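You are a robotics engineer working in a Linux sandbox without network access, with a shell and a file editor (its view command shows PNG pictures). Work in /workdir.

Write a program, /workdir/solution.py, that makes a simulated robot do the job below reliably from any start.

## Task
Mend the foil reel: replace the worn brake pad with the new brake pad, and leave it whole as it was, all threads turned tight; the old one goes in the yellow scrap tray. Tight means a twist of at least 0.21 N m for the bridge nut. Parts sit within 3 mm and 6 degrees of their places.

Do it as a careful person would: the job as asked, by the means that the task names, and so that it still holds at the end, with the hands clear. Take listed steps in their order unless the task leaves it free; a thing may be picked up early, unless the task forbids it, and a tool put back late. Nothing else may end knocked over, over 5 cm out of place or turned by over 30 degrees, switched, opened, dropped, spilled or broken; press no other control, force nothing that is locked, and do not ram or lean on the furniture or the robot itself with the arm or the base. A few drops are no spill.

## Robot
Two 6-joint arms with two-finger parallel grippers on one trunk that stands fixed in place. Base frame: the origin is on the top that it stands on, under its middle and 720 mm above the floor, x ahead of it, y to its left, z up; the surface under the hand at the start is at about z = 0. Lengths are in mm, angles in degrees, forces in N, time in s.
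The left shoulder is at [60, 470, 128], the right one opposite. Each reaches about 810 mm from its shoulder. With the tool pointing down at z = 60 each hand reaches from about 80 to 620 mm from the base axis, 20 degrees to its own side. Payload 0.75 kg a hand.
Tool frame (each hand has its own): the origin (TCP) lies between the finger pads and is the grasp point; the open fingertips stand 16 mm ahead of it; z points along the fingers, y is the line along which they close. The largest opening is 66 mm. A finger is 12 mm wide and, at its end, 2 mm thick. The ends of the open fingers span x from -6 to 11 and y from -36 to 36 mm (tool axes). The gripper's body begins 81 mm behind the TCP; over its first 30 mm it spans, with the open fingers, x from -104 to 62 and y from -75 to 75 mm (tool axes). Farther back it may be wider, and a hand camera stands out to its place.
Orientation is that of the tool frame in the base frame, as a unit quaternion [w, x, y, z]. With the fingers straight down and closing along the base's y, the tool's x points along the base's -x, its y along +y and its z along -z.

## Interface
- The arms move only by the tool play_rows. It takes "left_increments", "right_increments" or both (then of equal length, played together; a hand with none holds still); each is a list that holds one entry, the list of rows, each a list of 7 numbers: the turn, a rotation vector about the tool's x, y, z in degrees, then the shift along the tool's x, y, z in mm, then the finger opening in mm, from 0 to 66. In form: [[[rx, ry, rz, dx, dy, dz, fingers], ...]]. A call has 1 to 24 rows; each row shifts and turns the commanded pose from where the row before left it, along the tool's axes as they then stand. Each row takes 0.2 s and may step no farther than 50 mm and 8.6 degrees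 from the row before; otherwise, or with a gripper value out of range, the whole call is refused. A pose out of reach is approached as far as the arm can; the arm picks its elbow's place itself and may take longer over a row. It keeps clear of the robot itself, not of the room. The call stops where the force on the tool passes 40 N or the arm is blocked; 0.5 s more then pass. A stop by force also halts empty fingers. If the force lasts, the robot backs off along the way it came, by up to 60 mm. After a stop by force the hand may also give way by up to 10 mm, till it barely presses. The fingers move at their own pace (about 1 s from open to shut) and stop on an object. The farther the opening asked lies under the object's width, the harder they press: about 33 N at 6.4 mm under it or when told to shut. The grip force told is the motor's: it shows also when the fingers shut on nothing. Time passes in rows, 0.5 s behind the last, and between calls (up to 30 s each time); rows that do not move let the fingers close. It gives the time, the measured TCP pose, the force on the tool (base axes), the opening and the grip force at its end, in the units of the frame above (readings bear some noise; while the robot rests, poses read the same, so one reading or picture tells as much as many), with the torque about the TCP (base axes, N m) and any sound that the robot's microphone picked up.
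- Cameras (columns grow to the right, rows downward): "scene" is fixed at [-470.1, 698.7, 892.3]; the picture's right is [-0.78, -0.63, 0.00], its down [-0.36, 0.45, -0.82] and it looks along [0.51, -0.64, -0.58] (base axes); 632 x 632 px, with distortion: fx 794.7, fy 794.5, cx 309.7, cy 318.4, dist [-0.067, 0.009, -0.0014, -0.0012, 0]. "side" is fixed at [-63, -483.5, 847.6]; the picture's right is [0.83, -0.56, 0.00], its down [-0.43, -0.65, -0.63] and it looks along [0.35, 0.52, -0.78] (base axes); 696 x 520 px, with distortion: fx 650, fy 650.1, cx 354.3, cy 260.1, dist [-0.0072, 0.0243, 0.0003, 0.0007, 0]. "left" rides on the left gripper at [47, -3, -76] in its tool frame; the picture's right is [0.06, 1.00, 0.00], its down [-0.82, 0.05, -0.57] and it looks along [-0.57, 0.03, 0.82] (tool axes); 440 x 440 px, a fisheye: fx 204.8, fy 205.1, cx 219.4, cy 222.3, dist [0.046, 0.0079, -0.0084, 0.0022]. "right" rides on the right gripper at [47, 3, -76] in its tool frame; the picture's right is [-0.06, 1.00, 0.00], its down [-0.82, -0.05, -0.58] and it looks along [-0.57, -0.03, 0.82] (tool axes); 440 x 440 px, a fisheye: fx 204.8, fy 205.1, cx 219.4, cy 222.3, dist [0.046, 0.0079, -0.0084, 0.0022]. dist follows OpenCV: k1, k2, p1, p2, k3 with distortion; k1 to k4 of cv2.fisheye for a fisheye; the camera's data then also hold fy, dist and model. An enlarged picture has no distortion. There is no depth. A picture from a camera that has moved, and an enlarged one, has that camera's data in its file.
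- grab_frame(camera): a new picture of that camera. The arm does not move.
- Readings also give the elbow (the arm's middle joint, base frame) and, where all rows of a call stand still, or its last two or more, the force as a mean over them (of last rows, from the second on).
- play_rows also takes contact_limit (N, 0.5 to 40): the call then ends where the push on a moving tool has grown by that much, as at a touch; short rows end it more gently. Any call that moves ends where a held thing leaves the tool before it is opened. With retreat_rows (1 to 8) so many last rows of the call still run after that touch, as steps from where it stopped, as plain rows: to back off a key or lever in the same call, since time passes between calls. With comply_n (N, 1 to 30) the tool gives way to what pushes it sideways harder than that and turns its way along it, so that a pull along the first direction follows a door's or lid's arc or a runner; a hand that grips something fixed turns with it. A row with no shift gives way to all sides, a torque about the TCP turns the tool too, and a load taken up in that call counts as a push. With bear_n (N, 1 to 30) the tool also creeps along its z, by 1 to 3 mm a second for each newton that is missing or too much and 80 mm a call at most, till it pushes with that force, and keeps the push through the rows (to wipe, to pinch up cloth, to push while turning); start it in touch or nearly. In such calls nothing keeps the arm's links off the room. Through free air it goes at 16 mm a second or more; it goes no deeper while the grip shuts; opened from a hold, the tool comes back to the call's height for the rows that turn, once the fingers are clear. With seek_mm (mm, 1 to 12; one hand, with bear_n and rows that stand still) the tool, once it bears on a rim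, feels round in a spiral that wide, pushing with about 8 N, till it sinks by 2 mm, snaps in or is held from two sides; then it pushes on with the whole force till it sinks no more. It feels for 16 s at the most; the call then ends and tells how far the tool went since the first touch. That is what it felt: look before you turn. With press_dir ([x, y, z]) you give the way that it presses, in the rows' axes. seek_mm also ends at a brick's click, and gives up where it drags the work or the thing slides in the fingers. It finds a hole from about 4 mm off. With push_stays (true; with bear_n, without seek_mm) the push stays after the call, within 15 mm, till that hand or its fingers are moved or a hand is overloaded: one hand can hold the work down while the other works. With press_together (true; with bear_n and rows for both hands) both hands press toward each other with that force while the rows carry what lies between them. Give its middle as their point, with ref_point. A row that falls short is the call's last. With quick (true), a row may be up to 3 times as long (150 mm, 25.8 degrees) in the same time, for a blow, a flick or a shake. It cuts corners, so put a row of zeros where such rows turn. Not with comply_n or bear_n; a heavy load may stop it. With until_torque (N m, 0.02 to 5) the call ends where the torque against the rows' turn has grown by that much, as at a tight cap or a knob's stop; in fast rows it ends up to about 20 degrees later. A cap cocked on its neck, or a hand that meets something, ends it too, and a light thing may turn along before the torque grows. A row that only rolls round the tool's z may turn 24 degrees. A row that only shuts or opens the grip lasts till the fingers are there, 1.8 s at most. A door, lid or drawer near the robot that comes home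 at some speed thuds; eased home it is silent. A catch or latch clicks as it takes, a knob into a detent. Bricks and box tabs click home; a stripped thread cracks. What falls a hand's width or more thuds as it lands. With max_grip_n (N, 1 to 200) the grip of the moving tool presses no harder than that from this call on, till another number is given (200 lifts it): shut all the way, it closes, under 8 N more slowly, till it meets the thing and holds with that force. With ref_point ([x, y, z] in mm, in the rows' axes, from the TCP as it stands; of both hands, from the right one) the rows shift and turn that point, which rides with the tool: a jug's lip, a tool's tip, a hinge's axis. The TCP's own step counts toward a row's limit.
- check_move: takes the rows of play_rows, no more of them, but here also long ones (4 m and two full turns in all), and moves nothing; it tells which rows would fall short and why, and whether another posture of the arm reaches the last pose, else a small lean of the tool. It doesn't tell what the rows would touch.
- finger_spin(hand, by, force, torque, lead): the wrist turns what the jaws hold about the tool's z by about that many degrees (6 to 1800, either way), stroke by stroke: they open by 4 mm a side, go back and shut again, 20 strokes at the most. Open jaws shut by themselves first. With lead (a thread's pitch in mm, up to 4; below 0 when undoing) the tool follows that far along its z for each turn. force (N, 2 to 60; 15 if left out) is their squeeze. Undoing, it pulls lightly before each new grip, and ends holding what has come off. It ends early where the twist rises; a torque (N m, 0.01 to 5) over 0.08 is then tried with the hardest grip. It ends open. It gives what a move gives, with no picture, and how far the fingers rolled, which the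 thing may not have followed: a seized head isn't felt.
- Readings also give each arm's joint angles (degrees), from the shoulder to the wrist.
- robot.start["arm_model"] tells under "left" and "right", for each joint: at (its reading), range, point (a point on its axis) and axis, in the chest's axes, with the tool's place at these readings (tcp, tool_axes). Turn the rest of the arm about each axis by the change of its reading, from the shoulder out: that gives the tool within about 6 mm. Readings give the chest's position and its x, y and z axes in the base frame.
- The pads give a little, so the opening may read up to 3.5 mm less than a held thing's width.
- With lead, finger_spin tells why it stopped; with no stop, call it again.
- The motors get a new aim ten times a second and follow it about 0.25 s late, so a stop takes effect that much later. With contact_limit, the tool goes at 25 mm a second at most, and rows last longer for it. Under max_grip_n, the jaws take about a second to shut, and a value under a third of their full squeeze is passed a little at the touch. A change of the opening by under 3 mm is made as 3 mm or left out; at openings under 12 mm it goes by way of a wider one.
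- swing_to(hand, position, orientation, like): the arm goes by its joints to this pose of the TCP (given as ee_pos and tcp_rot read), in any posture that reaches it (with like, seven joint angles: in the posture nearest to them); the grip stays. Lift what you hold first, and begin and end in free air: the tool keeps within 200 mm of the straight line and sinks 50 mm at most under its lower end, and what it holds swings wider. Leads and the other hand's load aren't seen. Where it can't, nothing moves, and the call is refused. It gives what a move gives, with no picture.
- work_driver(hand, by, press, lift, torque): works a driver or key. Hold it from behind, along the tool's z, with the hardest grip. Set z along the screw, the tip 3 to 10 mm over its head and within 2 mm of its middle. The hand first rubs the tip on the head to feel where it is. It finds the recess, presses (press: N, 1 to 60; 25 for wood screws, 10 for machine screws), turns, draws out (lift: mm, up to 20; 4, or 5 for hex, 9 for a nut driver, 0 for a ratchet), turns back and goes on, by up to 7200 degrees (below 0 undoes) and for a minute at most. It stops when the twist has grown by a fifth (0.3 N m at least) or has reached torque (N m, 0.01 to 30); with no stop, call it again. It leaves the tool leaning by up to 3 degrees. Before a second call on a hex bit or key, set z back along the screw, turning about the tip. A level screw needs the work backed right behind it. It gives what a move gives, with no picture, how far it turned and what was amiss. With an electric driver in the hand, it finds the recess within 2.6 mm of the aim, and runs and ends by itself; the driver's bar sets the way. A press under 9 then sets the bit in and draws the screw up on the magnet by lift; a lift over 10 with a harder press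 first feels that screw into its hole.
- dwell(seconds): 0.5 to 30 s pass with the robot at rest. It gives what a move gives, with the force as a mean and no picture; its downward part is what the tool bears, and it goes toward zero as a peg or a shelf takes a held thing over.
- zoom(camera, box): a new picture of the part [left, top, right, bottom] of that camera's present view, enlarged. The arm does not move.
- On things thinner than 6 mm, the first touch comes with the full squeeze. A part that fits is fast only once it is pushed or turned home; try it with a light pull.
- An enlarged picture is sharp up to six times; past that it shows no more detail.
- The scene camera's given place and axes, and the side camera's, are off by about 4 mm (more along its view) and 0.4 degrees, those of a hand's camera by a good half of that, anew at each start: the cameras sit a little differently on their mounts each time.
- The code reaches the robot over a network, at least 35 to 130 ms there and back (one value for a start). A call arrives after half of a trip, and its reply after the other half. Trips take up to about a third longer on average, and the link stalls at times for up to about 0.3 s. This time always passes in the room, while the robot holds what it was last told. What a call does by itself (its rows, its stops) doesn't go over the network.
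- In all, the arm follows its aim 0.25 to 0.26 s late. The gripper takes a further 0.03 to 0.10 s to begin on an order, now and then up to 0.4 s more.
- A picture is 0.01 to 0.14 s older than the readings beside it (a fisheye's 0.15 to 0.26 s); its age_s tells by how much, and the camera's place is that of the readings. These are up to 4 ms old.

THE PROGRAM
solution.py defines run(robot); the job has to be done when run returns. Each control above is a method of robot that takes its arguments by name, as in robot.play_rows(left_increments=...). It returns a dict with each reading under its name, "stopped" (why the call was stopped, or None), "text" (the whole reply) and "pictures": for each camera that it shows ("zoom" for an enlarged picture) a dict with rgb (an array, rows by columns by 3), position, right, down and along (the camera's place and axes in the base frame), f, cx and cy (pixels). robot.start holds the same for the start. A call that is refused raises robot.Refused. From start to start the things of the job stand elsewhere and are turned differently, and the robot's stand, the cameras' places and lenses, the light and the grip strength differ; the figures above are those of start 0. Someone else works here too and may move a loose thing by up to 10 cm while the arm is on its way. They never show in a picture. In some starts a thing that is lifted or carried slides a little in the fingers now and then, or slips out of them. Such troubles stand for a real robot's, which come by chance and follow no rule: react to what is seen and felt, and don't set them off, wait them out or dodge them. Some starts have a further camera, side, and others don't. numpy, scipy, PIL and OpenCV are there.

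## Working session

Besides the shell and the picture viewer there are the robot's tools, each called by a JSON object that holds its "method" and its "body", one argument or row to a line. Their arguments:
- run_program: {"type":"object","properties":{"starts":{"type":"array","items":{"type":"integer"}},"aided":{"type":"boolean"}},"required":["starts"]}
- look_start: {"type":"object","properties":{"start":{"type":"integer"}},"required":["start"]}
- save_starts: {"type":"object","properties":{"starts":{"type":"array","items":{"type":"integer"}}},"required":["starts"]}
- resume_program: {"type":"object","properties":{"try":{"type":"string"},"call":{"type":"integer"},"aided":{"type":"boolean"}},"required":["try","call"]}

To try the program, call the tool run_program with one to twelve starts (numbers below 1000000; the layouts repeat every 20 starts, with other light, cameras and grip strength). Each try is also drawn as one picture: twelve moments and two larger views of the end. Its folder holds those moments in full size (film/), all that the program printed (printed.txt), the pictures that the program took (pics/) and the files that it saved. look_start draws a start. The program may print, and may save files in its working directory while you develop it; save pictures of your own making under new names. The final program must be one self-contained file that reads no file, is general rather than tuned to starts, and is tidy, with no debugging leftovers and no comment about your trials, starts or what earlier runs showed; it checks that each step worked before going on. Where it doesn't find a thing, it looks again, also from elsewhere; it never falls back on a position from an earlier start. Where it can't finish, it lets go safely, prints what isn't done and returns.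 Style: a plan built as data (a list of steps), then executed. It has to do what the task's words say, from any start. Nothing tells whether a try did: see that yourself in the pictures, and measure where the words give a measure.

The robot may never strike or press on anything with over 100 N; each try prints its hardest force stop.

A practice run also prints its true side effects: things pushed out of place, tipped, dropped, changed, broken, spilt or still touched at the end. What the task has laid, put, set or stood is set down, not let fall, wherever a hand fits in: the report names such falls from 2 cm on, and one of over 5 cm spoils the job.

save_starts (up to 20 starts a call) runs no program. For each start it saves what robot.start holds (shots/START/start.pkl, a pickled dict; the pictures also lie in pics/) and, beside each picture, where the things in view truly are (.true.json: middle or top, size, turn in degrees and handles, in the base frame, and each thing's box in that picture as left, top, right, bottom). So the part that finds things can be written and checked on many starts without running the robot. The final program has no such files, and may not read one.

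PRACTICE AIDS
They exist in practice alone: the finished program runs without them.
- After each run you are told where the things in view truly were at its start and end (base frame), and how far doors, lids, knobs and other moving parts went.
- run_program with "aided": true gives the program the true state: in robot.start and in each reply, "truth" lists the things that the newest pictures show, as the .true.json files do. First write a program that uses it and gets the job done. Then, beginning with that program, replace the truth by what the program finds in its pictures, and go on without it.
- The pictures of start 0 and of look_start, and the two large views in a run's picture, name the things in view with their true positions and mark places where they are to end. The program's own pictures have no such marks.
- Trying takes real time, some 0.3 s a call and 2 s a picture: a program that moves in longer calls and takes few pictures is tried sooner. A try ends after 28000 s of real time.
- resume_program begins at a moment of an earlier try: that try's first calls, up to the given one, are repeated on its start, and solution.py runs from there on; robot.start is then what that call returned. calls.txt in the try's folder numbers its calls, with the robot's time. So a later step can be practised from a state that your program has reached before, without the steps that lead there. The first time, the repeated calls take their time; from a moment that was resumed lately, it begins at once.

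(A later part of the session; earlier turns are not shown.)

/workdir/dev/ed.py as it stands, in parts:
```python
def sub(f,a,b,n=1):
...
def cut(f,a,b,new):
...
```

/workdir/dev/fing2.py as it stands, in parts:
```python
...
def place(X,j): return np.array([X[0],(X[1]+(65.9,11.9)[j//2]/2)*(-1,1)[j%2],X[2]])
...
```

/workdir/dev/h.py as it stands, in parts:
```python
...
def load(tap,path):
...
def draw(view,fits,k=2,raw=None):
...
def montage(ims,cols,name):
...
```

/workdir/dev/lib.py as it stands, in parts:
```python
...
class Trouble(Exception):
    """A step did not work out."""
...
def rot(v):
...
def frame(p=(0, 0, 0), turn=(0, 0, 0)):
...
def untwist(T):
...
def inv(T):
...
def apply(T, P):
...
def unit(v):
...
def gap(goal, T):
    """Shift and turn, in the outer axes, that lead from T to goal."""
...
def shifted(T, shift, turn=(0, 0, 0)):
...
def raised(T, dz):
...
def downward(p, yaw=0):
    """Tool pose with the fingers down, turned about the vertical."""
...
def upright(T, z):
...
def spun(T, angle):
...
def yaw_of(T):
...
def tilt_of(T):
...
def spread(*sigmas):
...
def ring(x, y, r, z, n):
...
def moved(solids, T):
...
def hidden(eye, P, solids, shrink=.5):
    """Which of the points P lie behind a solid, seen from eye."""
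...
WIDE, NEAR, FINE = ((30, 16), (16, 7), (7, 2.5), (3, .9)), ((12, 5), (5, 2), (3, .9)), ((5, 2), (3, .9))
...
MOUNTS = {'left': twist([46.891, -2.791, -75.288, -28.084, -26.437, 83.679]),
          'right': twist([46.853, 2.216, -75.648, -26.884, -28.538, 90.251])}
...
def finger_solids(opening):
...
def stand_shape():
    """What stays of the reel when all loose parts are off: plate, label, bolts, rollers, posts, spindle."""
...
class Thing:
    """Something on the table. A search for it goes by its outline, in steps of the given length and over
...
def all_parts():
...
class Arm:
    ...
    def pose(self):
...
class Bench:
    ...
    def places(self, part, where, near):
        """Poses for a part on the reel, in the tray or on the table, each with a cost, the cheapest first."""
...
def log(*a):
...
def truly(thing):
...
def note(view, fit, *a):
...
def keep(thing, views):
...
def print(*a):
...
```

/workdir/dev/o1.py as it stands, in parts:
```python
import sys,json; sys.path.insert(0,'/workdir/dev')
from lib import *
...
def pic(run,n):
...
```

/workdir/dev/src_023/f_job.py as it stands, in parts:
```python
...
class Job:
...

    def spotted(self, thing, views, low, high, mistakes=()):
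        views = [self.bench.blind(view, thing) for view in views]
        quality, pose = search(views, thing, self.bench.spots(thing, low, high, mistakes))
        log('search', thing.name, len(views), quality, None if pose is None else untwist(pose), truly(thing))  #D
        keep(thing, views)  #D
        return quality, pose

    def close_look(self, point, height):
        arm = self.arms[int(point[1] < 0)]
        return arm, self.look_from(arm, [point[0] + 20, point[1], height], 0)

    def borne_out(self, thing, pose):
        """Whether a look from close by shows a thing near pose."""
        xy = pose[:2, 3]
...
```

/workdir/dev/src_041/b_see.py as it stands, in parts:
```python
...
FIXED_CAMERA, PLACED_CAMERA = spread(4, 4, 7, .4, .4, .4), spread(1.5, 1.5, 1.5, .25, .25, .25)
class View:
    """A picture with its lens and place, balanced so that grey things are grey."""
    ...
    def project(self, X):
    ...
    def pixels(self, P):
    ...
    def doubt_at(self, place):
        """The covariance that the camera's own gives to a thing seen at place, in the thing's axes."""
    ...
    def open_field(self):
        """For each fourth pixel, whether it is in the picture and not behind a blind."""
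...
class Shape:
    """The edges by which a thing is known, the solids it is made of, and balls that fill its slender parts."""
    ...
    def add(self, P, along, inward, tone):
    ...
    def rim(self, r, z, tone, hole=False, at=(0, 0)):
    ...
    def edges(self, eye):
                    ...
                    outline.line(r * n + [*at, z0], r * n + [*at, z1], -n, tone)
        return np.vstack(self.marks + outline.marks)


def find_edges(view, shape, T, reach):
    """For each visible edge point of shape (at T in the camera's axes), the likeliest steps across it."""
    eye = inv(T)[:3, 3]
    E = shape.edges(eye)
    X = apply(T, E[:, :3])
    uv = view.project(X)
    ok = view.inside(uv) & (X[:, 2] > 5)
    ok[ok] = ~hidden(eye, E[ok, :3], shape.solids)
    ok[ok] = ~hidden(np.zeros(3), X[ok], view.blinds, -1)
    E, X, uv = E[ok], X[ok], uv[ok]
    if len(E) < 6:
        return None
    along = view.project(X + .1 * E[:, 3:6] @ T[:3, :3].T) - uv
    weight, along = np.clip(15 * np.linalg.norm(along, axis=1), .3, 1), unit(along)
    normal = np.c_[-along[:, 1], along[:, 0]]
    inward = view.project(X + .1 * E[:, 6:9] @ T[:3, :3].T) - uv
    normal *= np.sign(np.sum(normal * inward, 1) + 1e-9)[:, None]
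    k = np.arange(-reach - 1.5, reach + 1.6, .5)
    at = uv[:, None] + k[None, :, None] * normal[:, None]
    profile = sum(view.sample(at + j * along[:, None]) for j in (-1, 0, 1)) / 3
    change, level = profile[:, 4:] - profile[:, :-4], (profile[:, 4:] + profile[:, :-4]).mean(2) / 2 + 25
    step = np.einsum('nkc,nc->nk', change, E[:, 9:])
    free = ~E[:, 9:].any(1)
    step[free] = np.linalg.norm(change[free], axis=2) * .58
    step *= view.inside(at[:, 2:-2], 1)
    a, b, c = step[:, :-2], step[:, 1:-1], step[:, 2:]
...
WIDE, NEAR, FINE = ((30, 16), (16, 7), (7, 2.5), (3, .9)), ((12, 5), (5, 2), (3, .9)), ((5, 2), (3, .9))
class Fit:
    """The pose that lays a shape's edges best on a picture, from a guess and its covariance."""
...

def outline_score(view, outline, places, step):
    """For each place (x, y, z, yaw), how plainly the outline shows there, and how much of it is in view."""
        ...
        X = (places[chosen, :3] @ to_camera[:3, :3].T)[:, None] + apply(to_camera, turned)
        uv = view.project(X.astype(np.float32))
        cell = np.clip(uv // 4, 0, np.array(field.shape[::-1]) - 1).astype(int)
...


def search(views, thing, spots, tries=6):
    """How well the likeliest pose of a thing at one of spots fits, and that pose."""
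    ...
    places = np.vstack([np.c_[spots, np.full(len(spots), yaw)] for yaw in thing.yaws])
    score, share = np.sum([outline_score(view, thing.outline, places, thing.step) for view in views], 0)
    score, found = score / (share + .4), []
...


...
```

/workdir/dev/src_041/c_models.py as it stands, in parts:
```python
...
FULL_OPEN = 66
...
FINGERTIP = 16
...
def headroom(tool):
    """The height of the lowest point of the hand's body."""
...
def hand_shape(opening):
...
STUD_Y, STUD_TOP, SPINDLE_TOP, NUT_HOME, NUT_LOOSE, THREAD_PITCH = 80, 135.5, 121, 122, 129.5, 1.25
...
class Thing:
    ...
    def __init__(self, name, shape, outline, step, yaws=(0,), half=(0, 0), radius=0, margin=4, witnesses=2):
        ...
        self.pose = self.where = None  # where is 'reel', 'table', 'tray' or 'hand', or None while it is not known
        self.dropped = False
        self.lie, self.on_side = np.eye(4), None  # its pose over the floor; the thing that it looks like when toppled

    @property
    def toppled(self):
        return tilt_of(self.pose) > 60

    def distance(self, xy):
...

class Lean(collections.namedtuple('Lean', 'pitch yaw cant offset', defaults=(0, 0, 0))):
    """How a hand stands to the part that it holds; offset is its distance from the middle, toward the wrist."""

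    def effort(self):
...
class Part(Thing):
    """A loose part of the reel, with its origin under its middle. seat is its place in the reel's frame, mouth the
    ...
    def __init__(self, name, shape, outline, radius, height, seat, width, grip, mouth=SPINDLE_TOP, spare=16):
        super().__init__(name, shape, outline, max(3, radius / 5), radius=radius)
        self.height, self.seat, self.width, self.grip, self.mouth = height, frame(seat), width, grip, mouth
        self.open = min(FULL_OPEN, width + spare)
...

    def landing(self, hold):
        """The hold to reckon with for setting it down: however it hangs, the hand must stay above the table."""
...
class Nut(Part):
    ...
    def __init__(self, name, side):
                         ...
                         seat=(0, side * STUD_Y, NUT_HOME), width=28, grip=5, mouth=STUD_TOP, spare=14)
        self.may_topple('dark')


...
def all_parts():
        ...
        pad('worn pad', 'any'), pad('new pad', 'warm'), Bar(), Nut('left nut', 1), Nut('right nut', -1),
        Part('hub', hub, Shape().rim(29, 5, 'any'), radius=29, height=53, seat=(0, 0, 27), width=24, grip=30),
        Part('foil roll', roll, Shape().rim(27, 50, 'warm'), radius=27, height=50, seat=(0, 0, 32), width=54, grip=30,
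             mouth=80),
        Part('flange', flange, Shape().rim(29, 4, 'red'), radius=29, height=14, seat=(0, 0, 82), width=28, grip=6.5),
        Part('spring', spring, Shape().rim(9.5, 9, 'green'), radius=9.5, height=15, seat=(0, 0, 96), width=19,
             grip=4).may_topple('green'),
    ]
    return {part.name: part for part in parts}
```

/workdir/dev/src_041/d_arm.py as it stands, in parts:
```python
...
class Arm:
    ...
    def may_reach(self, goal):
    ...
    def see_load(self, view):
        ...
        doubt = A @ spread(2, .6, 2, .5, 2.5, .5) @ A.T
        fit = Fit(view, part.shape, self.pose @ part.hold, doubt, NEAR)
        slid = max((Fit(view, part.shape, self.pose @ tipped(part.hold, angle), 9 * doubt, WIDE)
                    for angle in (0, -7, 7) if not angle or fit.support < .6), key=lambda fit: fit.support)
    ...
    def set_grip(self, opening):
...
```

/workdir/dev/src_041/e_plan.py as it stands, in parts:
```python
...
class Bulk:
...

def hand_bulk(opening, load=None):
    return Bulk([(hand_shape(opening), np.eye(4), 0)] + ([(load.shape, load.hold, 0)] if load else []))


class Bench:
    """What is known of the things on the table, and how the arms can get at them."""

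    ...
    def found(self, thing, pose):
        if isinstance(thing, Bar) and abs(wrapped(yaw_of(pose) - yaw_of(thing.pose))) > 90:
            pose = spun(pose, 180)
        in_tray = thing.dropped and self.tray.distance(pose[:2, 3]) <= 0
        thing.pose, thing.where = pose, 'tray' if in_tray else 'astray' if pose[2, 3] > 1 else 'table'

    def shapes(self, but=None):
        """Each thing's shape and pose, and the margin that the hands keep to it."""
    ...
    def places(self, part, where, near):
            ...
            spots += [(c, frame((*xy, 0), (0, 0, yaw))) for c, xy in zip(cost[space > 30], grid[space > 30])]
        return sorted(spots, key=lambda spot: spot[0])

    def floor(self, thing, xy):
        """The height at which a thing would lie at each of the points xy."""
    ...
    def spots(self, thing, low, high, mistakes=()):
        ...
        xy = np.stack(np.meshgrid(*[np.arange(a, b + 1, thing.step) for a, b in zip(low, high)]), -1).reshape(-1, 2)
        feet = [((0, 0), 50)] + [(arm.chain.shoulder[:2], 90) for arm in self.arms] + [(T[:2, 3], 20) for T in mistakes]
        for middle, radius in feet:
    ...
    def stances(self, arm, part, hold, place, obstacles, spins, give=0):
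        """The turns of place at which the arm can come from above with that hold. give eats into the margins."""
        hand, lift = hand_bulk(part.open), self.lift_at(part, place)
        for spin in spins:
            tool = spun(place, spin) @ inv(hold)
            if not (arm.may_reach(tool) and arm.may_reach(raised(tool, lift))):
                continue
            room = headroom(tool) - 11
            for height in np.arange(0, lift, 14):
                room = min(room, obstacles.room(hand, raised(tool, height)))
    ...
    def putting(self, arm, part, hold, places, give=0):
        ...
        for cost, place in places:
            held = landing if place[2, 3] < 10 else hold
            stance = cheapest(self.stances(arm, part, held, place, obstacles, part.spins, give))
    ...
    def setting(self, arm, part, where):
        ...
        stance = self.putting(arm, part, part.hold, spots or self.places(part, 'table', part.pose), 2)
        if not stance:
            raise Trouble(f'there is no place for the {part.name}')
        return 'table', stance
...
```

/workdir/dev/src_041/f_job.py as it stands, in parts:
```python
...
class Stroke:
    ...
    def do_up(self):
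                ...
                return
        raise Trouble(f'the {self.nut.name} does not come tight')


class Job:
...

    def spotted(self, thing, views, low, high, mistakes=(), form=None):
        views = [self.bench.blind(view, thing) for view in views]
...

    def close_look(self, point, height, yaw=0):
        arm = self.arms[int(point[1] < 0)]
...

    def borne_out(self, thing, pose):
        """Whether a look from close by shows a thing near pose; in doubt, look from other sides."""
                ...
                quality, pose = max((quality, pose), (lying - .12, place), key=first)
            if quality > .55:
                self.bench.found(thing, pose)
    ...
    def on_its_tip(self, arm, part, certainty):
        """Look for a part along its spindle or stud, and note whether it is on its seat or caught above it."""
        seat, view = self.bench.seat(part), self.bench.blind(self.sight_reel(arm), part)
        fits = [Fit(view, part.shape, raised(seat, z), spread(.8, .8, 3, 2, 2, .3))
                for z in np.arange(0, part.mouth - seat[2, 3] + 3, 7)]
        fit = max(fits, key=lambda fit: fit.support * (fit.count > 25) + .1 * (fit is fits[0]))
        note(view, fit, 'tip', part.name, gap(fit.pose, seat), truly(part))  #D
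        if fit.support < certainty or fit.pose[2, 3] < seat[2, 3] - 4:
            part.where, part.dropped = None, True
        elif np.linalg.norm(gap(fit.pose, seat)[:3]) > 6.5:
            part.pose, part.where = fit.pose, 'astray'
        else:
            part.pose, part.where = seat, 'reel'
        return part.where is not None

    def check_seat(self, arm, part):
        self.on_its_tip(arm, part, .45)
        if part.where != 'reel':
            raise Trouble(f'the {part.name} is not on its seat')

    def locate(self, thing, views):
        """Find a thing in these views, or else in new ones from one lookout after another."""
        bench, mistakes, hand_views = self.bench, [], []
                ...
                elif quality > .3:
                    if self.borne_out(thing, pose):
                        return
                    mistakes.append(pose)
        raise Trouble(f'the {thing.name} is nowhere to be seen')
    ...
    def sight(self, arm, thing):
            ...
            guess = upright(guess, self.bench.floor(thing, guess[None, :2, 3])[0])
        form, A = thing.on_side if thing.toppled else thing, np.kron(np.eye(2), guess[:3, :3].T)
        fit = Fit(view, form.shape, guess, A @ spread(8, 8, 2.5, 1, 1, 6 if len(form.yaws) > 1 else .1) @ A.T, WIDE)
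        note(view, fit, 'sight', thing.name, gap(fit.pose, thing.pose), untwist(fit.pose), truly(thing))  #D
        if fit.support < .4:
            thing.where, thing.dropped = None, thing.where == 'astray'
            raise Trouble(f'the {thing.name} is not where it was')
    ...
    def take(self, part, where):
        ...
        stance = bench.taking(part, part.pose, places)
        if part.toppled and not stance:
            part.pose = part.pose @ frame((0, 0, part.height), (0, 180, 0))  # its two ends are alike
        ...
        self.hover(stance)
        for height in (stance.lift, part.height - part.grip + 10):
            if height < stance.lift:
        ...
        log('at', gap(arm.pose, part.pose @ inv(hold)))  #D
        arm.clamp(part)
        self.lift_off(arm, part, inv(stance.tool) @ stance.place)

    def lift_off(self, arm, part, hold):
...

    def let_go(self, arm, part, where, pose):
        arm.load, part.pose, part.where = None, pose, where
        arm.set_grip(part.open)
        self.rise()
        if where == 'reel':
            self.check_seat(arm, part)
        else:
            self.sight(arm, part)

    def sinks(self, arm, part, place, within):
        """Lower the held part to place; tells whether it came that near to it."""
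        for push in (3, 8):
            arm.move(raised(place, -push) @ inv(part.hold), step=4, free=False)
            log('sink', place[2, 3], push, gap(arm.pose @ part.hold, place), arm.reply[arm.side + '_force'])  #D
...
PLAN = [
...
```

```bash
cd /workdir; cat > /tmp/e1.py <<'E'
import sys; sys.path.insert(0,'/workdir/dev')
from ed import *
# silhouettes
sub('b_see.py','''        return np.vstack(self.marks + outline.marks)

''','''        return np.vstack(self.marks + outline.marks)


class Silhouette(Shape):
    """A round part as it shows however it lies: the ends of its bore, and its outline toward the eye."""

    def __init__(self, bore, *drums):
        super().__init__()
        for drum in drums:
            self.drum(*drum)
        self.rim(bore, drums[0][1], 'any', True).rim(bore, drums[-1][2], 'any', True)

    def size(self):
        return sum(10 + 2 * r for _, r, *_ in self.walls)

    def edges(self, eye):
        outline = Shape()
        for _, r, z0, z1, tone in self.walls:
            for z, way in ((z0, -1), (z1, 1)):
                P = ring(0, 0, r, z, int(10 + 2 * r))
                P = P[(np.sum((eye - P)[:, :2] * P[:, :2], 1) > 0) != (way * (eye[2] - z) > 0)]
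                out = unit(P * [1, 1, 0])
                along = np.cross([0, 0, 1], out)
                across = unit(np.cross(along, eye - P))
                outline.add(P, along, -across * np.sign(np.sum(across * (out + [0, 0, way]), 1))[:, None], tone)
        return np.vstack([super().edges(eye), *outline.marks])

''')
cut('b_see.py','def outline_score','        uv = view.project(X.astype','''def outline_score(view, thing, places):
    """For each place (x, y, z, yaw), how plainly a thing's outline shows there, and how much of it is in view."""
    field, to_camera = view.open_field(), inv(view.pose)
    score, share = np.zeros(len(places)), np.zeros(len(places))
    alike = [np.flatnonzero(places[:, 3] == yaw) for yaw in np.unique(places[:, 3])]
    for chosen in [batch for group in alike for batch in np.array_split(group, 1 + len(group) // 5000)]:
        lie = frame(turn=(0, 0, places[chosen[0], 3])) @ thing.lie
        eye = apply(inv(lie), view.pose[:3, 3] - places[chosen, :3].mean(0))
        E = thing.outline.edges(eye)
        E = E[~hidden(eye, E[:, :3], thing.outline.solids)] if isinstance(thing.outline, Silhouette) else E
        E = E[np.linspace(0, len(E) - 1, 44).astype(int)]
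        P = np.vstack([E[:, :3] + way * thing.step * E[:, 6:9] for way in (.8, -.8)])
        X = (places[chosen, :3] @ to_camera[:3, :3].T)[:, None] + apply(to_camera @ lie, P)
''')
sub('b_see.py','outline_score(view, thing.outline, places, thing.step)','outline_score(view, thing, places)')
E
python /tmp/e1.py; python dev/build.py lib; cat > dev/o2.py <<'E'
from o1 import *
import glob,pickle
def lying(sil,h,tilt):
    T=frame(turn=(0,tilt,0))@frame((0,0,-h/2))
    low=min(apply(T,[[s*r,0,z]])[0,2] for _,r,z0,z1,_ in sil.walls for z in (z0,z1) for s in (-1,1))
    return raised(T,-low)
def form(sil,h,tilt,step=3):
    t=Thing('f',sil,sil,step,(0,) if tilt%180==0 else range(0,180,15)); t.lie=lying(sil,h,tilt); return t
if __name__=='__main__':
  sil=Silhouette(4.4,(13.5,0,13,'dark')); F=[form(sil,13,0),form(sil,13,90)]
  reel=frame((230,50,0)); ims=[]
  for n in '591_left 594_left 596_left 598_left 600_left 606_left 608_left 610_left 622_left 628_left 632_left 634_left'.split():
    v=View(pic('042_start231',n)); v.blinds=v.own_blinds=moved(finger_solids(42),inv(MOUNTS['left']))
    v.doubt=spread(8,8,8,3,3,3)
    f=max((Fit(v,stand_shape(),shifted(reel,(x,y,0)),v.doubt_at(reel),WIDE) for x in (0,-15,15) for y in (0,-15,15)),key=lambda f:f.support)
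    v.pose=reel@inv(f.pose)@v.pose; v.doubt=PLACED_CAMERA
    xy=np.stack(np.meshgrid(np.arange(215,275,3),np.arange(230,290,3)),-1).reshape(-1,2); sp=np.c_[xy,0*xy[:,0]]
    t=time.time(); q,p=search([v],F[0],sp); q2,p2=search([v],F[1],sp)
    print(n,f'{f.support:.2f}',f.count,f'up {q:.2f}',untwist(p)[:3],f'side {q2:.2f}',apply(p2,[0,0,6.5]),p2[:3,2],time.time()-t)
    g=Fit(v,sil,p2,spread(1,1,1,.1,.1,.1),FINE)
    im=H.draw(v,[g],6); u=(v.pixels(apply(p2,[[0,0,6.5]]))[0]*6).astype(int); ims.append(im[max(0,u[1]-180):u[1]+180,max(0,u[0]-180):u[0]+180])
  H.montage(ims,4,'/workdir/pics/m.png')
E
cd dev; python o2.py
```

```text
591_left 0.70 204 up 0.44 [248.88 258.41   0.  ] side 0.71 [246.03 259.96  13.5 ] [-0.51  0.86  0.  ] 0.5195043087005615
594_left 0.65 217 up 0.47 [245.97 260.57   0.  ] side 0.69 [246.48 259.97  13.5 ] [-0.53  0.85  0.  ] 0.44472336769104004
596_left 0.74 54 up 0.42 [247.35 261.31   0.  ] side 0.68 [250.52 258.7   13.5 ] [-0.51  0.86  0.  ] 0.47263526916503906
598_left 0.57 53 up 0.43 [248.18 252.14   0.  ] side 0.68 [247.4  251.92  13.5 ] [-0.55  0.84  0.  ] 0.486173152923584
600_left 0.56 347 up 0.50 [248.1  261.91   0.  ] side 0.79 [246.78 259.41  13.5 ] [-0.53  0.85  0.  ] 0.5177440643310547
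606_left 0.72 305 up 0.48 [246.82 253.66   0.  ] side 0.72 [245.18 259.33  13.5 ] [-0.6  0.8  0. ] 0.47789764404296875
608_left 0.50 244 up 0.45 [251.17 264.7    0.  ] side 0.69 [247.54 260.6   13.5 ] [-0.53  0.85  0.  ] 0.7538347244262695
610_left 0.60 266 up 0.51 [249.6  260.04   0.  ] side 0.77 [246.23 259.21  13.5 ] [-0.55  0.84  0.  ] 0.48343539237976074
622_left 0.54 391 up 0.54 [248.34 260.92   0.  ] side 0.72 [246.71 259.61  13.5 ] [-0.53  0.85  0.  ] 0.4113297462463379
628_left 0.59 405 up 0.52 [246.38 258.2    0.  ] side 0.78 [246.54 258.67  13.5 ] [-0.53  0.85  0.  ] 0.42711305618286133
632_left 0.42 374 up 0.55 [246.72 263.61   0.  ] side 0.84 [246.11 259.98  13.5 ] [-0.56  0.83  0.  ] 0.4293177127838135
634_left 0.71 205 up 0.53 [248.08 258.82   0.  ] side 0.72 [247.07 259.44  13.5 ] [-0.52  0.86  0.  ] 0.42415618896484375
```

```bash
cd /workdir/dev; cat > o3.py <<'E'
from o2 import *
import collections
def loadfit(f):
    a,d,png,pose=pickle.load(open(f,'rb'))
    rgb=cv2.imdecode(png,1)
    v=View(dict(rgb=rgb,f=1,cx=0,cy=0,right=[1,0,0],down=[0,1,0],along=[0,0,1],position=[0,0,0]))
    d=dict(d); d.pop('rgb'); v.__dict__.update(d); return a,v,pose
SIL={'nut':(Silhouette(4.4,(13.5,0,13,'dark')),13,(0,90),3),'spring':(Silhouette(5.5,(9.4,0,15,'green')),15,(0,90),3),
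 'foil roll':(Silhouette(12.55,(27,0,50,'warm')),50,(0,90),5),'hub':(Silhouette(5.6,(29,0,5,'any'),(12,5,52,'any')),53,(0,110,180),5),
 'flange':(Silhouette(5.6,(29,0,4,'red'),(14,4,14,'any')),14,(0,180),5)}
if __name__=='__main__':
  parts=all_parts(); rng=np.random.default_rng(0); res=collections.defaultdict(list)
  files=sorted(glob.glob('/workdir/runs/041_*/fits/*_sight.pkl'))
  for f in files[int(sys.argv[1])::int(sys.argv[2])]:
    a,v,pose=loadfit(f); name=a[1]; key='nut' if 'nut' in name else name
    if key not in SIL: continue
    hgt=v.pose[2,3]-pose[2,3]
    if hgt<130: continue
    sil,h,tilts,step=SIL[key]
    def sp(c): xy=np.stack(np.meshgrid(np.arange(-24,25,step),np.arange(-24,25,step)),-1).reshape(-1,2)+c; return np.c_[xy,0*xy[:,0]]
    forms=[parts[name]]+[form(sil,h,t,step) for t in tilts]
    if key=='hub': forms[2].yaws=np.arange(0,360.,15)
    q=[search([v],F,sp(pose[:2,3]))[0] for F in forms]
    off=pose[:2,3]+rot((0,0,rng.uniform(0,360)))[:2,0]*(50+2*parts[name].radius)
    e=[search([v],F,sp(off))[0] for F in forms]
    res[key].append(q+e)
  for k,r in res.items():
    print(k); r=np.array(r); print(r)
E
(python o3.py 0 2 > /tmp/a.txt &  python o3.py 1 2 > /tmp/b.txt; wait); paste /tmp/a.txt /tmp/b.txt
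```

```text
nut	nut
[[0.79 0.84 0.48 0.23 0.22 0.45]	[[0.79 0.84 0.45 0.18 0.15 0.32]
 [0.78 0.8  0.48 0.25 0.26 0.3 ]	 [0.8  0.84 0.5  0.06 0.06 0.11]
 [0.76 0.81 0.5  0.27 0.28 0.28]	 [0.76 0.83 0.49 0.04 0.03 0.03]
 [0.8  0.82 0.44 0.14 0.13 0.2 ]	 [0.82 0.84 0.48 0.43 0.34 0.37]
 [0.78 0.84 0.44 0.22 0.2  0.26]	 [0.79 0.84 0.46 0.13 0.09 0.1 ]
 [0.77 0.83 0.44 0.13 0.16 0.18]	 [0.72 0.77 0.45 0.23 0.24 0.48]
 [0.79 0.83 0.44 0.3  0.24 0.27]	 [0.78 0.83 0.46 0.27 0.27 0.33]
 [0.75 0.83 0.46 0.34 0.31 0.39]	 [0.75 0.82 0.46 0.44 0.4  0.4 ]
 [0.78 0.84 0.46 0.34 0.19 0.32]	 [0.78 0.83 0.45 0.07 0.07 0.08]
 [0.69 0.75 0.45 0.37 0.34 0.33]	 [0.75 0.79 0.38 0.15 0.23 0.27]
 [0.75 0.81 0.5  0.06 0.08 0.1 ]	 [0.79 0.84 0.5  0.2  0.2  0.22]
 [0.7  0.77 0.43 0.3  0.3  0.27]	 [0.77 0.82 0.41 0.12 0.23 0.32]
 [0.81 0.84 0.45 0.17 0.15 0.26]	 [0.8  0.84 0.44 0.2  0.21 0.21]
 [0.79 0.84 0.45 0.21 0.22 0.2 ]	 [0.8  0.85 0.44 0.11 0.12 0.16]
 [0.74 0.82 0.44 0.06 0.06 0.07]	 [0.8  0.84 0.47 0.45 0.34 0.45]
 [0.78 0.84 0.48 0.26 0.27 0.32]	 [0.79 0.85 0.44 0.18 0.16 0.23]
 [0.79 0.84 0.5  0.08 0.09 0.11]	 [0.75 0.83 0.43 0.08 0.17 0.14]
 [0.76 0.84 0.43 0.16 0.17 0.17]	 [0.77 0.81 0.37 0.36 0.23 0.34]
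 [0.76 0.68 0.49 0.   0.   0.  ]	 [0.81 0.84 0.46 0.18 0.18 0.22]
 [0.74 0.79 0.5  0.29 0.16 0.38]	 [0.71 0.8  0.41 0.17 0.29 0.3 ]
 [0.78 0.78 0.55 0.3  0.31 0.48]	 [0.73 0.81 0.38 0.28 0.23 0.33]
 [0.76 0.8  0.49 0.23 0.28 0.39]]	 [0.74 0.82 0.38 0.28 0.24 0.3 ]
flange	 [0.72 0.83 0.45 0.3  0.3  0.25]
[[0.82 0.8  0.75 0.13 0.15 0.11]	 [0.73 0.78 0.44 0.25 0.4  0.39]
 [0.79 0.78 0.84 0.18 0.2  0.19]	 [0.79 0.81 0.52 0.13 0.15 0.15]
 [0.79 0.77 0.69 0.02 0.08 0.03]	 [0.8  0.79 0.44 0.13 0.1  0.18]
 [0.81 0.8  0.79 0.12 0.   0.08]	 [0.8  0.82 0.45 0.33 0.5  0.57]]
 [0.81 0.81 0.74 0.06 0.16 0.11]	spring
 [0.81 0.79 0.71 0.12 0.12 0.11]	[[0.74 0.8  0.5  0.01 0.2  0.2 ]
 [0.83 0.81 0.75 0.07 0.09 0.11]	 [0.78 0.85 0.49 0.01 0.14 0.22]
 [0.74 0.74 0.74 0.06 0.09 0.07]	 [0.04 0.19 0.42 0.09 0.26 0.49]
 [0.83 0.81 0.71 0.03 0.04 0.04]	 [0.79 0.85 0.44 0.02 0.05 0.13]
 [0.78 0.78 0.73 0.05 0.08 0.07]	 [0.76 0.83 0.57 0.06 0.21 0.19]
 [0.78 0.76 0.84 0.08 0.14 0.12]]	 [0.75 0.84 0.52 0.03 0.14 0.11]
hub	 [0.75 0.83 0.53 0.01 0.12 0.1 ]
[[0.81 0.77 0.3  0.28 0.15 0.17 0.24 0.23]	 [0.76 0.84 0.49 0.01 0.13 0.11]
 [0.81 0.79 0.28 0.32 0.16 0.16 0.23 0.25]	 [0.82 0.84 0.62 0.1  0.17 0.2 ]
 [0.75 0.75 0.38 0.26 0.33 0.28 0.41 0.35]	 [0.81 0.85 0.51 0.01 0.14 0.16]
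 [0.3  0.74 0.38 0.36 0.13 0.14 0.19 0.15]	 [0.78 0.85 0.49 0.01 0.17 0.2 ]
 [0.6  0.66 0.43 0.41 0.18 0.17 0.18 0.13]	 [0.76 0.84 0.52 0.01 0.14 0.17]
 [0.79 0.8  0.31 0.29 0.16 0.2  0.29 0.16]	 [0.7  0.81 0.51 0.   0.14 0.26]
 [0.66 0.69 0.29 0.29 0.16 0.15 0.19 0.21]	 [0.79 0.84 0.5  0.03 0.24 0.21]
 [0.68 0.7  0.31 0.33 0.1  0.09 0.16 0.09]	 [0.81 0.85 0.48 0.02 0.15 0.22]]
 [0.84 0.83 0.32 0.38 0.25 0.37 0.34 0.3 ]	foil roll
 [0.82 0.82 0.39 0.41 0.21 0.22 0.29 0.27]	[[0.84 0.76 0.31 0.18 0.12 0.17]
 [0.8  0.8  0.38 0.44 0.13 0.13 0.19 0.15]	 [0.81 0.74 0.32 0.05 0.02 0.12]
 [0.84 0.8  0.31 0.29 0.21 0.17 0.24 0.18]	 [0.85 0.86 0.28 0.18 0.11 0.14]
 [0.79 0.8  0.31 0.29 0.29 0.25 0.34 0.29]	 [0.76 0.77 0.4  0.23 0.2  0.32]
 [0.8  0.73 0.28 0.26 0.13 0.16 0.47 0.31]	 [0.77 0.77 0.33 0.14 0.09 0.12]
 [0.77 0.74 0.37 0.3  0.18 0.18 0.17 0.12]	 [0.78 0.75 0.32 0.12 0.13 0.13]
 [0.8  0.79 0.32 0.29 0.23 0.2  0.3  0.28]	 [0.81 0.74 0.36 0.31 0.23 0.21]
 [0.85 0.85 0.36 0.31 0.27 0.29 0.24 0.21]	 [0.77 0.75 0.35 0.19 0.14 0.19]
 [0.8  0.77 0.37 0.29 0.15 0.1  0.16 0.12]]	 [0.78 0.79 0.31 0.11 0.05 0.21]
foil roll	 [0.79 0.79 0.29 0.2  0.15 0.1 ]
[[0.79 0.72 0.32 0.02 0.04 0.08]	 [0.78 0.78 0.39 0.32 0.2  0.31]
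 [0.85 0.86 0.24 0.18 0.19 0.19]	 [0.14 0.09 0.11 0.04 0.03 0.06]
 [0.85 0.86 0.24 0.23 0.15 0.31]	 [0.75 0.76 0.31 0.17 0.11 0.17]
 [0.8  0.77 0.35 0.11 0.07 0.09]	 [0.8  0.79 0.31 0.07 0.04 0.05]
 [0.76 0.76 0.34 0.2  0.17 0.19]	 [0.8  0.79 0.38 0.11 0.09 0.06]
 [0.75 0.76 0.32 0.21 0.23 0.2 ]	 [0.8  0.83 0.3  0.07 0.06 0.06]
 [0.75 0.76 0.28 0.14 0.1  0.23]	 [0.83 0.7  0.27 0.16 0.13 0.16]
 [0.76 0.76 0.35 0.07 0.06 0.16]	 [0.84 0.86 0.22 0.17 0.09 0.13]
 [0.76 0.76 0.31 0.15 0.11 0.12]	 [0.83 0.85 0.22 0.09 0.09 0.15]]
 [0.82 0.79 0.32 0.19 0.14 0.11]	hub
 [0.83 0.85 0.29 0.06 0.11 0.1 ]	[[0.8  0.76 0.29 0.29 0.21 0.19 0.25 0.24]
 [0.73 0.75 0.29 0.04 0.04 0.13]	 [0.76 0.75 0.36 0.29 0.1  0.   0.2  0.23]
 [0.81 0.83 0.29 0.22 0.14 0.17]	 [0.75 0.75 0.38 0.33 0.34 0.38 0.25 0.27]
 [0.81 0.77 0.31 0.05 0.03 0.04]	 [0.69 0.71 0.38 0.41 0.36 0.31 0.33 0.32]
 [0.8  0.51 0.25 0.06 0.05 0.06]	 [0.81 0.81 0.31 0.27 0.14 0.09 0.3  0.15]
 [0.76 0.7  0.31 0.08 0.09 0.02]	 [0.74 0.72 0.33 0.26 0.07 0.12 0.11 0.12]
 [0.84 0.7  0.27 0.25 0.13 0.11]	 [0.64 0.65 0.3  0.32 0.13 0.1  0.2  0.13]
 [0.83 0.62 0.28 0.18 0.16 0.17]	 [0.8  0.8  0.33 0.25 0.12 0.19 0.28 0.17]
 [0.85 0.86 0.21 0.07 0.07 0.18]]	 [0.8  0.79 0.29 0.42 0.08 0.07 0.19 0.08]
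spring	 [0.8  0.8  0.44 0.41 0.12 0.13 0.17 0.1 ]
[[0.83 0.86 0.48 0.13 0.26 0.3 ]	 [0.83 0.78 0.31 0.29 0.18 0.14 0.17 0.21]
 [0.83 0.85 0.48 0.05 0.26 0.24]	 [0.76 0.74 0.23 0.36 0.02 0.04 0.14 0.06]
 [0.84 0.86 0.5  0.02 0.11 0.1 ]	 [0.8  0.82 0.34 0.31 0.22 0.21 0.19 0.24]
 [0.71 0.8  0.46 0.06 0.18 0.23]	 [0.83 0.83 0.37 0.39 0.38 0.58 0.52 0.36]
 [0.7  0.83 0.47 0.01 0.12 0.19]	 [0.81 0.8  0.38 0.32 0.29 0.25 0.42 0.39]
 [0.69 0.82 0.44 0.01 0.13 0.16]	 [0.8  0.79 0.37 0.28 0.27 0.25 0.31 0.33]
 [0.79 0.85 0.56 0.   0.06 0.08]	 [0.8  0.8  0.4  0.25 0.19 0.17 0.22 0.2 ]]
 [0.76 0.84 0.52 0.01 0.12 0.11]	flange
 [0.7  0.84 0.52 0.01 0.11 0.1 ]	[[0.81 0.81 0.71 0.06 0.11 0.11]
 [0.7  0.83 0.52 0.02 0.14 0.14]	 [0.8  0.8  0.85 0.18 0.21 0.17]
 [0.75 0.84 0.5  0.03 0.13 0.18]	 [0.79 0.78 0.79 0.17 0.21 0.18]
 [0.79 0.85 0.52 0.02 0.29 0.37]	 [0.78 0.77 0.47 0.13 0.21 0.15]
 [0.8  0.85 0.52 0.02 0.07 0.07]	 [0.81 0.81 0.83 0.   0.   0.  ]
 [0.79 0.85 0.44 0.03 0.16 0.2 ]]	 [0.81 0.81 0.73 0.07 0.11 0.09]
	 [0.82 0.81 0.72 0.13 0.11 0.11]
	 [0.82 0.82 0.76 0.12 0.1  0.14]
	 [0.73 0.71 0.75 0.05 0.06 0.03]
	 [0.82 0.8  0.7  0.04 0.07 0.04]
	 [0.77 0.75 0.72 0.03 0.04 0.06]
	 [0.76 0.74 0.7  0.01 0.03 0.02]
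	 [0.8  0.8  0.79 0.04 0.05 0.02]
	 [0.77 0.77 0.84 0.04 0.08 0.06]]
```

```bash
cd /workdir; cat > /tmp/e2.py <<'E'
import sys; sys.path.insert(0,'/workdir/dev')
from ed import *
C='c_models.py'
sub(C,'''        self.dropped = False
        self.lie, self.on_side = np.eye(4), None  # its pose over the floor; the thing that it looks like when toppled

    @property
    def toppled(self):
        return tilt_of(self.pose) > 60
''','''        self.height, self.dropped = 0, False
        self.lie, self.forms = np.eye(4), []  # its pose over the floor; the things that it may look like when toppled

    @property
    def toppled(self):
        return self.pose is not None and tilt_of(self.pose) > 60

    def middle(self, pose):
        return apply(pose, (0, 0, self.height / 2))[:2]
''')
sub(C,'''class Lean(collections.namedtuple('Lean', 'pitch yaw cant offset', defaults=(0, 0, 0))):
    """How a hand stands to the part that it holds; offset is its distance from the middle, toward the wrist."""
''','''class Lean(collections.namedtuple('Lean', 'pitch yaw cant offset tilt', defaults=(0, 0, 0, 0))):
    """How a hand stands to the part that it holds; offset is its distance from the middle, toward the wrist,
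    and tilt the pitch that it needs to stand plumb over a toppled part."""
''')
cut(C,"        self.height, self.seat, self.width, self.grip, self.mouth = height","    def landing(self, hold):",'''        self.height, self.seat, self.grip, self.mouth, self.spare = height, frame(seat), grip, mouth, spare
        self.widths = [width]
        self.hold = None  # its pose in the frame of the tool that holds it
        self.silhouette = self.waist = self.tilts = None

    def may_topple(self, silhouette, waist, rest, tilts):
        """It can also come to rest at the tilt rest, and is then gripped at the height waist on its axis.
        On its way back upright it may be let go at any of tilts."""
        self.silhouette, self.waist, self.tilts = silhouette, waist, tilts
        self.widths += [2 * r for _, r, z0, z1, _ in silhouette.walls if z0 < waist < z1]
        turn = 1 if rest == 180 else 180 if self.reversible else 360
        self.forms = [Thing(self.name, silhouette, silhouette, self.step, range(0, turn, 20))]
        self.forms[0].lie = self.lying(rest)
        return self

    @property
    def reversible(self):
        """Whether it looks the same either way up."""
        return self.waist == self.height / 2

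    @property
    def width(self):
        return self.widths[int(self.toppled)]

    @property
    def open(self):
        return min(FULL_OPEN, self.width + self.spare)

    def lying(self, tilt):
        """Its pose when it touches the floor at that tilt, with its middle over the origin."""
        T = frame(turn=(0, tilt, 0)) @ frame((0, 0, -self.height / 2))
        return raised(T, -min(apply(T, (r, 0, z))[2] for _, r, *ends, _ in self.silhouette.walls for z in ends))

    def overturned(self, pose):
        return pose @ frame((0, 0, self.height), (0, 180, 0))

    def hold_for(self, lean):
        if lean.tilt:
            pitch = lean.pitch + lean.tilt
            depth = 2 + 4 * np.sin(np.radians(pitch)) ** 2
            return inv(downward((0, 0, self.waist)) @ frame(turn=(0, pitch, 0)) @ frame((-3, 0, depth - FINGERTIP)))
        lowest = 5 * abs(np.sin(np.radians(lean.pitch))) + self.width / 2 * abs(np.sin(np.radians(lean.cant)))
        tips = rot((0, 0, lean.yaw)) @ [lean.offset, 0, self.grip + lowest]
        tool = downward(tips, lean.yaw) @ frame(turn=(lean.cant, 0, 0)) @ frame(turn=(0, lean.pitch, 0))
        return inv(tool @ frame((0 if isinstance(self, Nut) else -1.5, 0, -FINGERTIP)))

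    def leans_at(self, start):
        if not self.toppled:
            return self.leans
        return [Lean(-way * pitch, tilt=way * tilt_of(start)) for pitch in (0, 14, 26, 33, 40, 45, 50, 55)
                for way in (1, -1)]

''')
sub(C,"        self.may_topple('dark')\n","        self.may_topple(Silhouette(4.4, (13.5, 0, 13, 'dark')), 6.5, 90, (0, 25, 45, 90, 100))\n")
cut(C,"        Part('hub', hub,","    ]\n    return {part",'''        Part('hub', hub, Shape().rim(29, 5, 'any'), radius=29, height=53, seat=(0, 0, 27), width=24, grip=30)
        .may_topple(Silhouette(5.6, (29, 0, 5, 'any'), (12, 5, 52, 'any')), 40, 110, (0, 20, 35)),
        Part('foil roll', roll, Shape().rim(27, 50, 'warm'), radius=27, height=50, seat=(0, 0, 32), width=54, grip=30,
             mouth=80).may_topple(Silhouette(12.55, (27, 0, 50, 'warm')), 25, 90, (0, 12, 24)),
        Part('flange', flange, Shape().rim(29, 4, 'red'), radius=29, height=14, seat=(0, 0, 82), width=28, grip=6.5)
        .may_topple(Silhouette(5.6, (29, 0, 4, 'red'), (14, 4, 14, 'any')), 2, 180, (66, 72, 76)),
        Part('spring', spring, Shape().rim(9.5, 9, 'green'), radius=9.5, height=15, seat=(0, 0, 96), width=19, grip=4)
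        .may_topple(Silhouette(5.5, (9.4, 0, 15, 'green')), 7.5, 90, (0, 15, 30)),
''')
sub(C,'''        return apply(pose, (0, 0, self.height / 2))[:2]
''','''        return apply(pose, (0, 0, self.height / 2))[:2]

    def looks(self):
        return self.forms[0].shape if self.toppled else self.shape
''')
D='d_arm.py'
sub(D,"fit = Fit(view, part.shape, self.pose @ part.hold, doubt, NEAR)","fit = Fit(view, part.looks(), self.pose @ part.hold, doubt, NEAR)")
sub(D,"slid = max((Fit(view, part.shape, self.pose","slid = max((Fit(view, part.looks(), self.pose")
P='e_plan.py'
sub(P,'''def hand_bulk(opening, load=None):
    return Bulk([(hand_shape(opening), np.eye(4), 0)] + ([(load.shape, load.hold, 0)] if load else []))
''','''def hand_bulk(opening, load=None):
    return Bulk([(hand_shape(opening), np.eye(4), 0)] + ([(load.shape, load.hold, 0)] if load else []))


empty_hand = functools.lru_cache(None)(hand_bulk)
''')
sub(P,'''            pose = spun(pose, 180)
        in_tray = thing.dropped and self.tray.distance(pose[:2, 3]) <= 0
''','''            pose = spun(pose, 180)
        if thing.forms and thing.reversible and pose[:3, 2] @ thing.pose[:3, 2] < -.5:
            pose = thing.overturned(pose)
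        in_tray = thing.dropped and self.tray.distance(pose[:2, 3]) <= 0 and tilt_of(pose) < 60
''')
sub(P,'''        return sorted(spots, key=lambda spot: spot[0])

''','''        spots.sort(key=first)
        return self.turnings(part, spots) if part.toppled else spots

    def turnings(self, part, spots):
        """Poses at some of spots for a toppled part: as near upright as can be, or else as it lies."""
        now, apart = tilt_of(part.pose), []
        for cost, spot in spots:
            if len(apart) < 7 and all(np.linalg.norm(gap(spot, T)) > 55 for _, T in apart):
                apart.append((cost, spot))
        tilts = [(tilt / 2.5, tilt) for tilt in part.tilts if tilt < now - 30 and part.pose[2, 3] < 60]
        return sorted(((cost + extra, spun(spot, yaw) @ part.lying(tilt)) for extra, tilt in tilts + [(90, now)]
                       for cost, spot in apart for yaw in range(0, 360, 30)), key=first)

''')
sub(P,'''[(T[:2, 3], 20) for T in mistakes]''','''[(xy, 20) for xy in mistakes]''')
sub(P,'''        hand, lift = hand_bulk(part.open), self.lift_at(part, place)
        for spin in spins:
            tool = spun(place, spin) @ inv(hold)
            if not (arm.may_reach(tool) and arm.may_reach(raised(tool, lift))):
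                continue
            room = headroom(tool) - 11
''','''        hand, lift, grasp = empty_hand(part.open), self.lift_at(part, place), inv(hold)
        if part.forms and tilt_of(place) > 10:  # the fingers close level, so that it does not roll
            spins = [spin for spin in spins if abs(place[2, :3] @ rot((0, 0, spin)) @ grasp[:3, 1]) < .09]
        for spin in spins:
            tool = spun(place, spin) @ grasp
            room = headroom(tool) - 11
            if room < -give or not (arm.may_reach(tool) and arm.may_reach(raised(tool, lift))):
                continue
''')
sub(P,"held = landing if place[2, 3] < 10 else hold","held = landing if place[2, 3] < 10 and not part.toppled else hold")
J='f_job.py'
cut(J,"    def spotted(self","    def close_look",'''    def spotted(self, thing, views, low, high, mistakes=()):
        """How well a thing fits these views between two corners, and its pose. A dropped one may be toppled."""
        views, spots = [self.bench.blind(view, thing) for view in views], self.bench.spots(thing, low, high, mistakes)
        best = search(views, thing, spots)
        log('search', thing.name, len(views), best[0], None if best[1] is None else untwist(best[1]), truly(thing))  #D
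        for form in thing.forms if thing.dropped and best[0] < .68 else ():
            quality, pose = search(views, form, spots)
            log('  toppled', quality, None if pose is None else thing.middle(pose), None if pose is None else pose[:3, 2] * 10)  #D
            best = max(best, (quality - .08, pose), key=first)
        keep(thing, views)  #D
        return best

''')
cut(J,"    def borne_out(self","            if quality > .55:",'''    def borne_out(self, thing, xy):
        """Whether a look from close by shows a thing near xy; in doubt, look from other sides."""
        for yaw in (0, -50, 50):
            _, view = self.close_look(xy, 105 + thing.half.max(), yaw)
            quality, pose = self.spotted(thing, [view], xy - 25, xy + 25)
''')
sub(J,'''                    if self.borne_out(thing, pose):
                        return
                    mistakes.append(pose)''','''                    if self.borne_out(thing, thing.middle(pose)):
                        return
                    mistakes.append(thing.middle(pose))''')
cut(J,'''        """Look for a part along its spindle or stud''',"        elif np.linalg.norm(gap(fit.pose, seat)",'''        """Look for a part along its spindle or stud, and note whether it is on its seat or caught above it.
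        A nut that is upside down slides over its thread, down to the bar."""
        seat, view = self.bench.seat(part), self.bench.blind(self.sight_reel(arm), part)
        loose_nut = isinstance(part, Nut) and part.seat[2, 3] >= NUT_LOOSE
        heights = [*np.arange(0, part.mouth - seat[2, 3] + 3, 7), *[NUT_HOME - NUT_LOOSE] * loose_nut]
        fits = [Fit(view, part.shape, raised(seat, z), spread(.8, .8, 3, 2, 2, .3)) for z in heights]
        fit = max(fits, key=lambda fit: fit.support * (fit.count > 25) + .1 * (fit is fits[0]))
        note(view, fit, 'tip', part.name, gap(fit.pose, seat), truly(part))  #D
        sunk = fit.pose[2, 3] < seat[2, 3] - 4
        if fit.support < certainty or (sunk and not loose_nut):
            part.where, part.dropped = None, True
        elif sunk:
            print(f'the {part.name} is upside down')
            part.pose, part.where = part.overturned(upright(seat, NUT_HOME)), 'astray'
''')
cut(J,"        form, A = thing.on_side if","        note(view, fit, 'sight'",'''        A = np.kron(np.eye(2), guess[:3, :3].T)
        doubt = A @ spread(8, 8, 2.5, 1, 1, 6 if len(thing.yaws) > 1 or thing.toppled else .1) @ A.T
        shifts = [(0, 0, 0), *(ring(0, 0, 8, 0, 6) if thing.toppled else ())]
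        fit = max((Fit(view, thing.looks(), shifted(guess, shift), doubt, WIDE) for shift in shifts),
                  key=lambda fit: fit.support * min(1, fit.count / 20))
''')
sub(J,"        if fit.support < .4:\n            thing.where, thing.dropped","        if fit.support < (.55 if thing.toppled else .4):\n            thing.where, thing.dropped")
cut(J,"        if part.toppled and not stance:","        if not stance:\n            raise Trouble(f'there is no way",'''        if not stance and not part.toppled:
            stance = bench.taking(part, part.pose, bench.relay(part, where))
        elif not stance and part.reversible:
            part.pose = part.overturned(part.pose)
            stance = bench.taking(part, part.pose, places)
''')
sub(J,"        for height in (stance.lift, part.height - part.grip + 10):","        for height in (stance.lift, part.width / 2 + 15 if part.toppled else part.height - part.grip + 10):")
sub(J,'''  #D
        arm.clamp(part)
        self.lift_off(''','''  #D
        if part.where != 'reel':
            part.where, part.dropped = None, True  # if the fingers miss it, it is to be looked for anew
        arm.clamp(part)
        self.lift_off(''')
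cut(J,"    def let_go(self","    def sinks(",'''    def let_go(self, arm, part, where, pose):
        arm.load, was_toppled = None, part.toppled
        part.pose, part.where = pose, where
        arm.set_grip(part.open)
        self.rise()
        if was_toppled:
            part.where, part.dropped = None, True  # it may tip either way, and is to be looked for anew
        elif where == 'reel':
            self.check_seat(arm, part)
        else:
            self.sight(arm, part)

''')
sub(J,'''                return
        raise Trouble(f'the {self.nut.name} does not come tight')''','''                return
        self.nut.seat[2, 3] = NUT_LOOSE
        raise Trouble(f'the {self.nut.name} does not catch its thread')''')
E
python /tmp/e2.py && python dev/build.py lib && cd dev && cat > tt.py <<'E'
# offline test of turning toppled parts upright
from tp import *
import collections
def trial(s,name,rng,out=print):
    job=setup(s); b=job.bench
    upto=[i for i,st in enumerate(PLAN) if st[1:2]==(name,)][0]
    save=lib.PLAN; import tp; tp.PLAN=save[:upto]+[None]; sim(s,job,lambda *a:None); tp.PLAN=save
    part=b.parts[name]; form=part.forms[0]
    if isinstance(part,Nut) and rng.random()<.5:
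        part.pose=part.overturned(upright(b.seat(part),NUT_HOME)); msg='stud'
    else:
        part.dropped=True; part.where=None; sp=b.spots(part,b.reel.pose[:2,3]-(120,220),b.reel.pose[:2,3]+(120,220))
        d=b.reel.distance(sp[:,:2]); sp=sp[((d>part.radius+4)|((d<=0)&(part.radius<15)&(np.abs(sp[:,:2]-b.reel.pose[:2,3]).max(1)>40)&(np.abs(sp[:,0]-b.reel.pose[0,3])>20)))&(d<90)&(b.tray.distance(sp[:,:2])>part.radius)&(b.leaflet.distance(sp[:,:2])>part.radius)]
        p=sp[rng.integers(len(sp))]; part.pose=frame(p,(0,0,rng.uniform(0,360)))@form.lie; msg=f'{p.round()} d{b.reel.distance(p[:2]):.0f}'
    part.where='astray'; msg=f'{s:2d} {name:9s} {msg:26s}'; t=time.process_time()
    try:
      for n in range(6):
        if not part.toppled: break
        pl=b.places(part,'table',part.pose); st=b.taking(part,part.pose,pl)
        if not st and part.reversible: part.pose=part.overturned(part.pose); st=b.taking(part,part.pose,pl); msg+=' swap'
        if not st: raise Trouble('no stance')
        arm=st.arm; arm.grip=arm.opening=part.open; go(job,arm,st.hover); msg+=f' | {tilt_of(part.pose):.0f} {arm.side[0]} c{st.cost:.0f} p{180-tilt_of(st.tool):.0f} h{headroom(st.tool):.0f}'
        arm.load,part.where,part.hold=part,'hand',inv(st.tool)@st.place
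        arm.grip,arm.opening=part.width-9,part.width
        _,st=b.setting(arm,part,'table'); go(job,arm,st.hover); tl=tilt_of(st.place); msg+=f' > {tl:.0f} p{180-tilt_of(st.tool):.0f} h{headroom(st.tool):.0f}'
        arm.load=None; part.pose=st.place if tl>80 else upright(st.place,0); part.where='astray'; arm.grip=arm.opening=part.open
        if 95<tl<105: part.pose=frame((*st.place[:2,3],0),(0,0,yaw_of(st.place)))@form.lie
      else: msg+=' LOOP'
    except Trouble as e: msg+=' FAIL '+str(e)
    out(msg+f' {time.process_time()-t:.0f}s',flush=True)
if __name__=='__main__':
    for s in map(int,sys.argv[2:]):
        rng=np.random.default_rng(s)
        for name in sys.argv[1].split(','): trial(s,name,rng)
E
(timeout 500 python tt.py "left nut,right nut,spring" 0 1 2 12 > /tmp/a.txt 2>&1 & timeout 500 python tt.py "flange,foil roll,hub" 0 1 2 12 > /tmp/b.txt 2>&1; wait); cat /tmp/a.txt /tmp/b.txt
```

```text
Traceback (most recent call last):
  File "/workdir/dev/tt.py", line 34, in <module>
    for name in sys.argv[1].split(','): trial(s,name,rng)
                                        ~~~~~^^^^^^^^^^^^
  File "/workdir/dev/tt.py", line 30, in trial
    out(msg+f' {time.process_time()-t:.0f}s',flush=True)
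    ~~~^^^^^^^^^^^^^^^^^^^^^^^^^^^^^^^^^^^^^^^^^^^^^^^^^
TypeError: print() got an unexpected keyword argument 'flush'
Traceback (most recent call last):
  File "/workdir/dev/tt.py", line 34, in <module>
    for name in sys.argv[1].split(','): trial(s,name,rng)
                                        ~~~~~^^^^^^^^^^^^
  File "/workdir/dev/tt.py", line 30, in trial
    out(msg+f' {time.process_time()-t:.0f}s',flush=True)
    ~~~^^^^^^^^^^^^^^^^^^^^^^^^^^^^^^^^^^^^^^^^^^^^^^^^^
TypeError: print() got an unexpected keyword argument 'flush'
```

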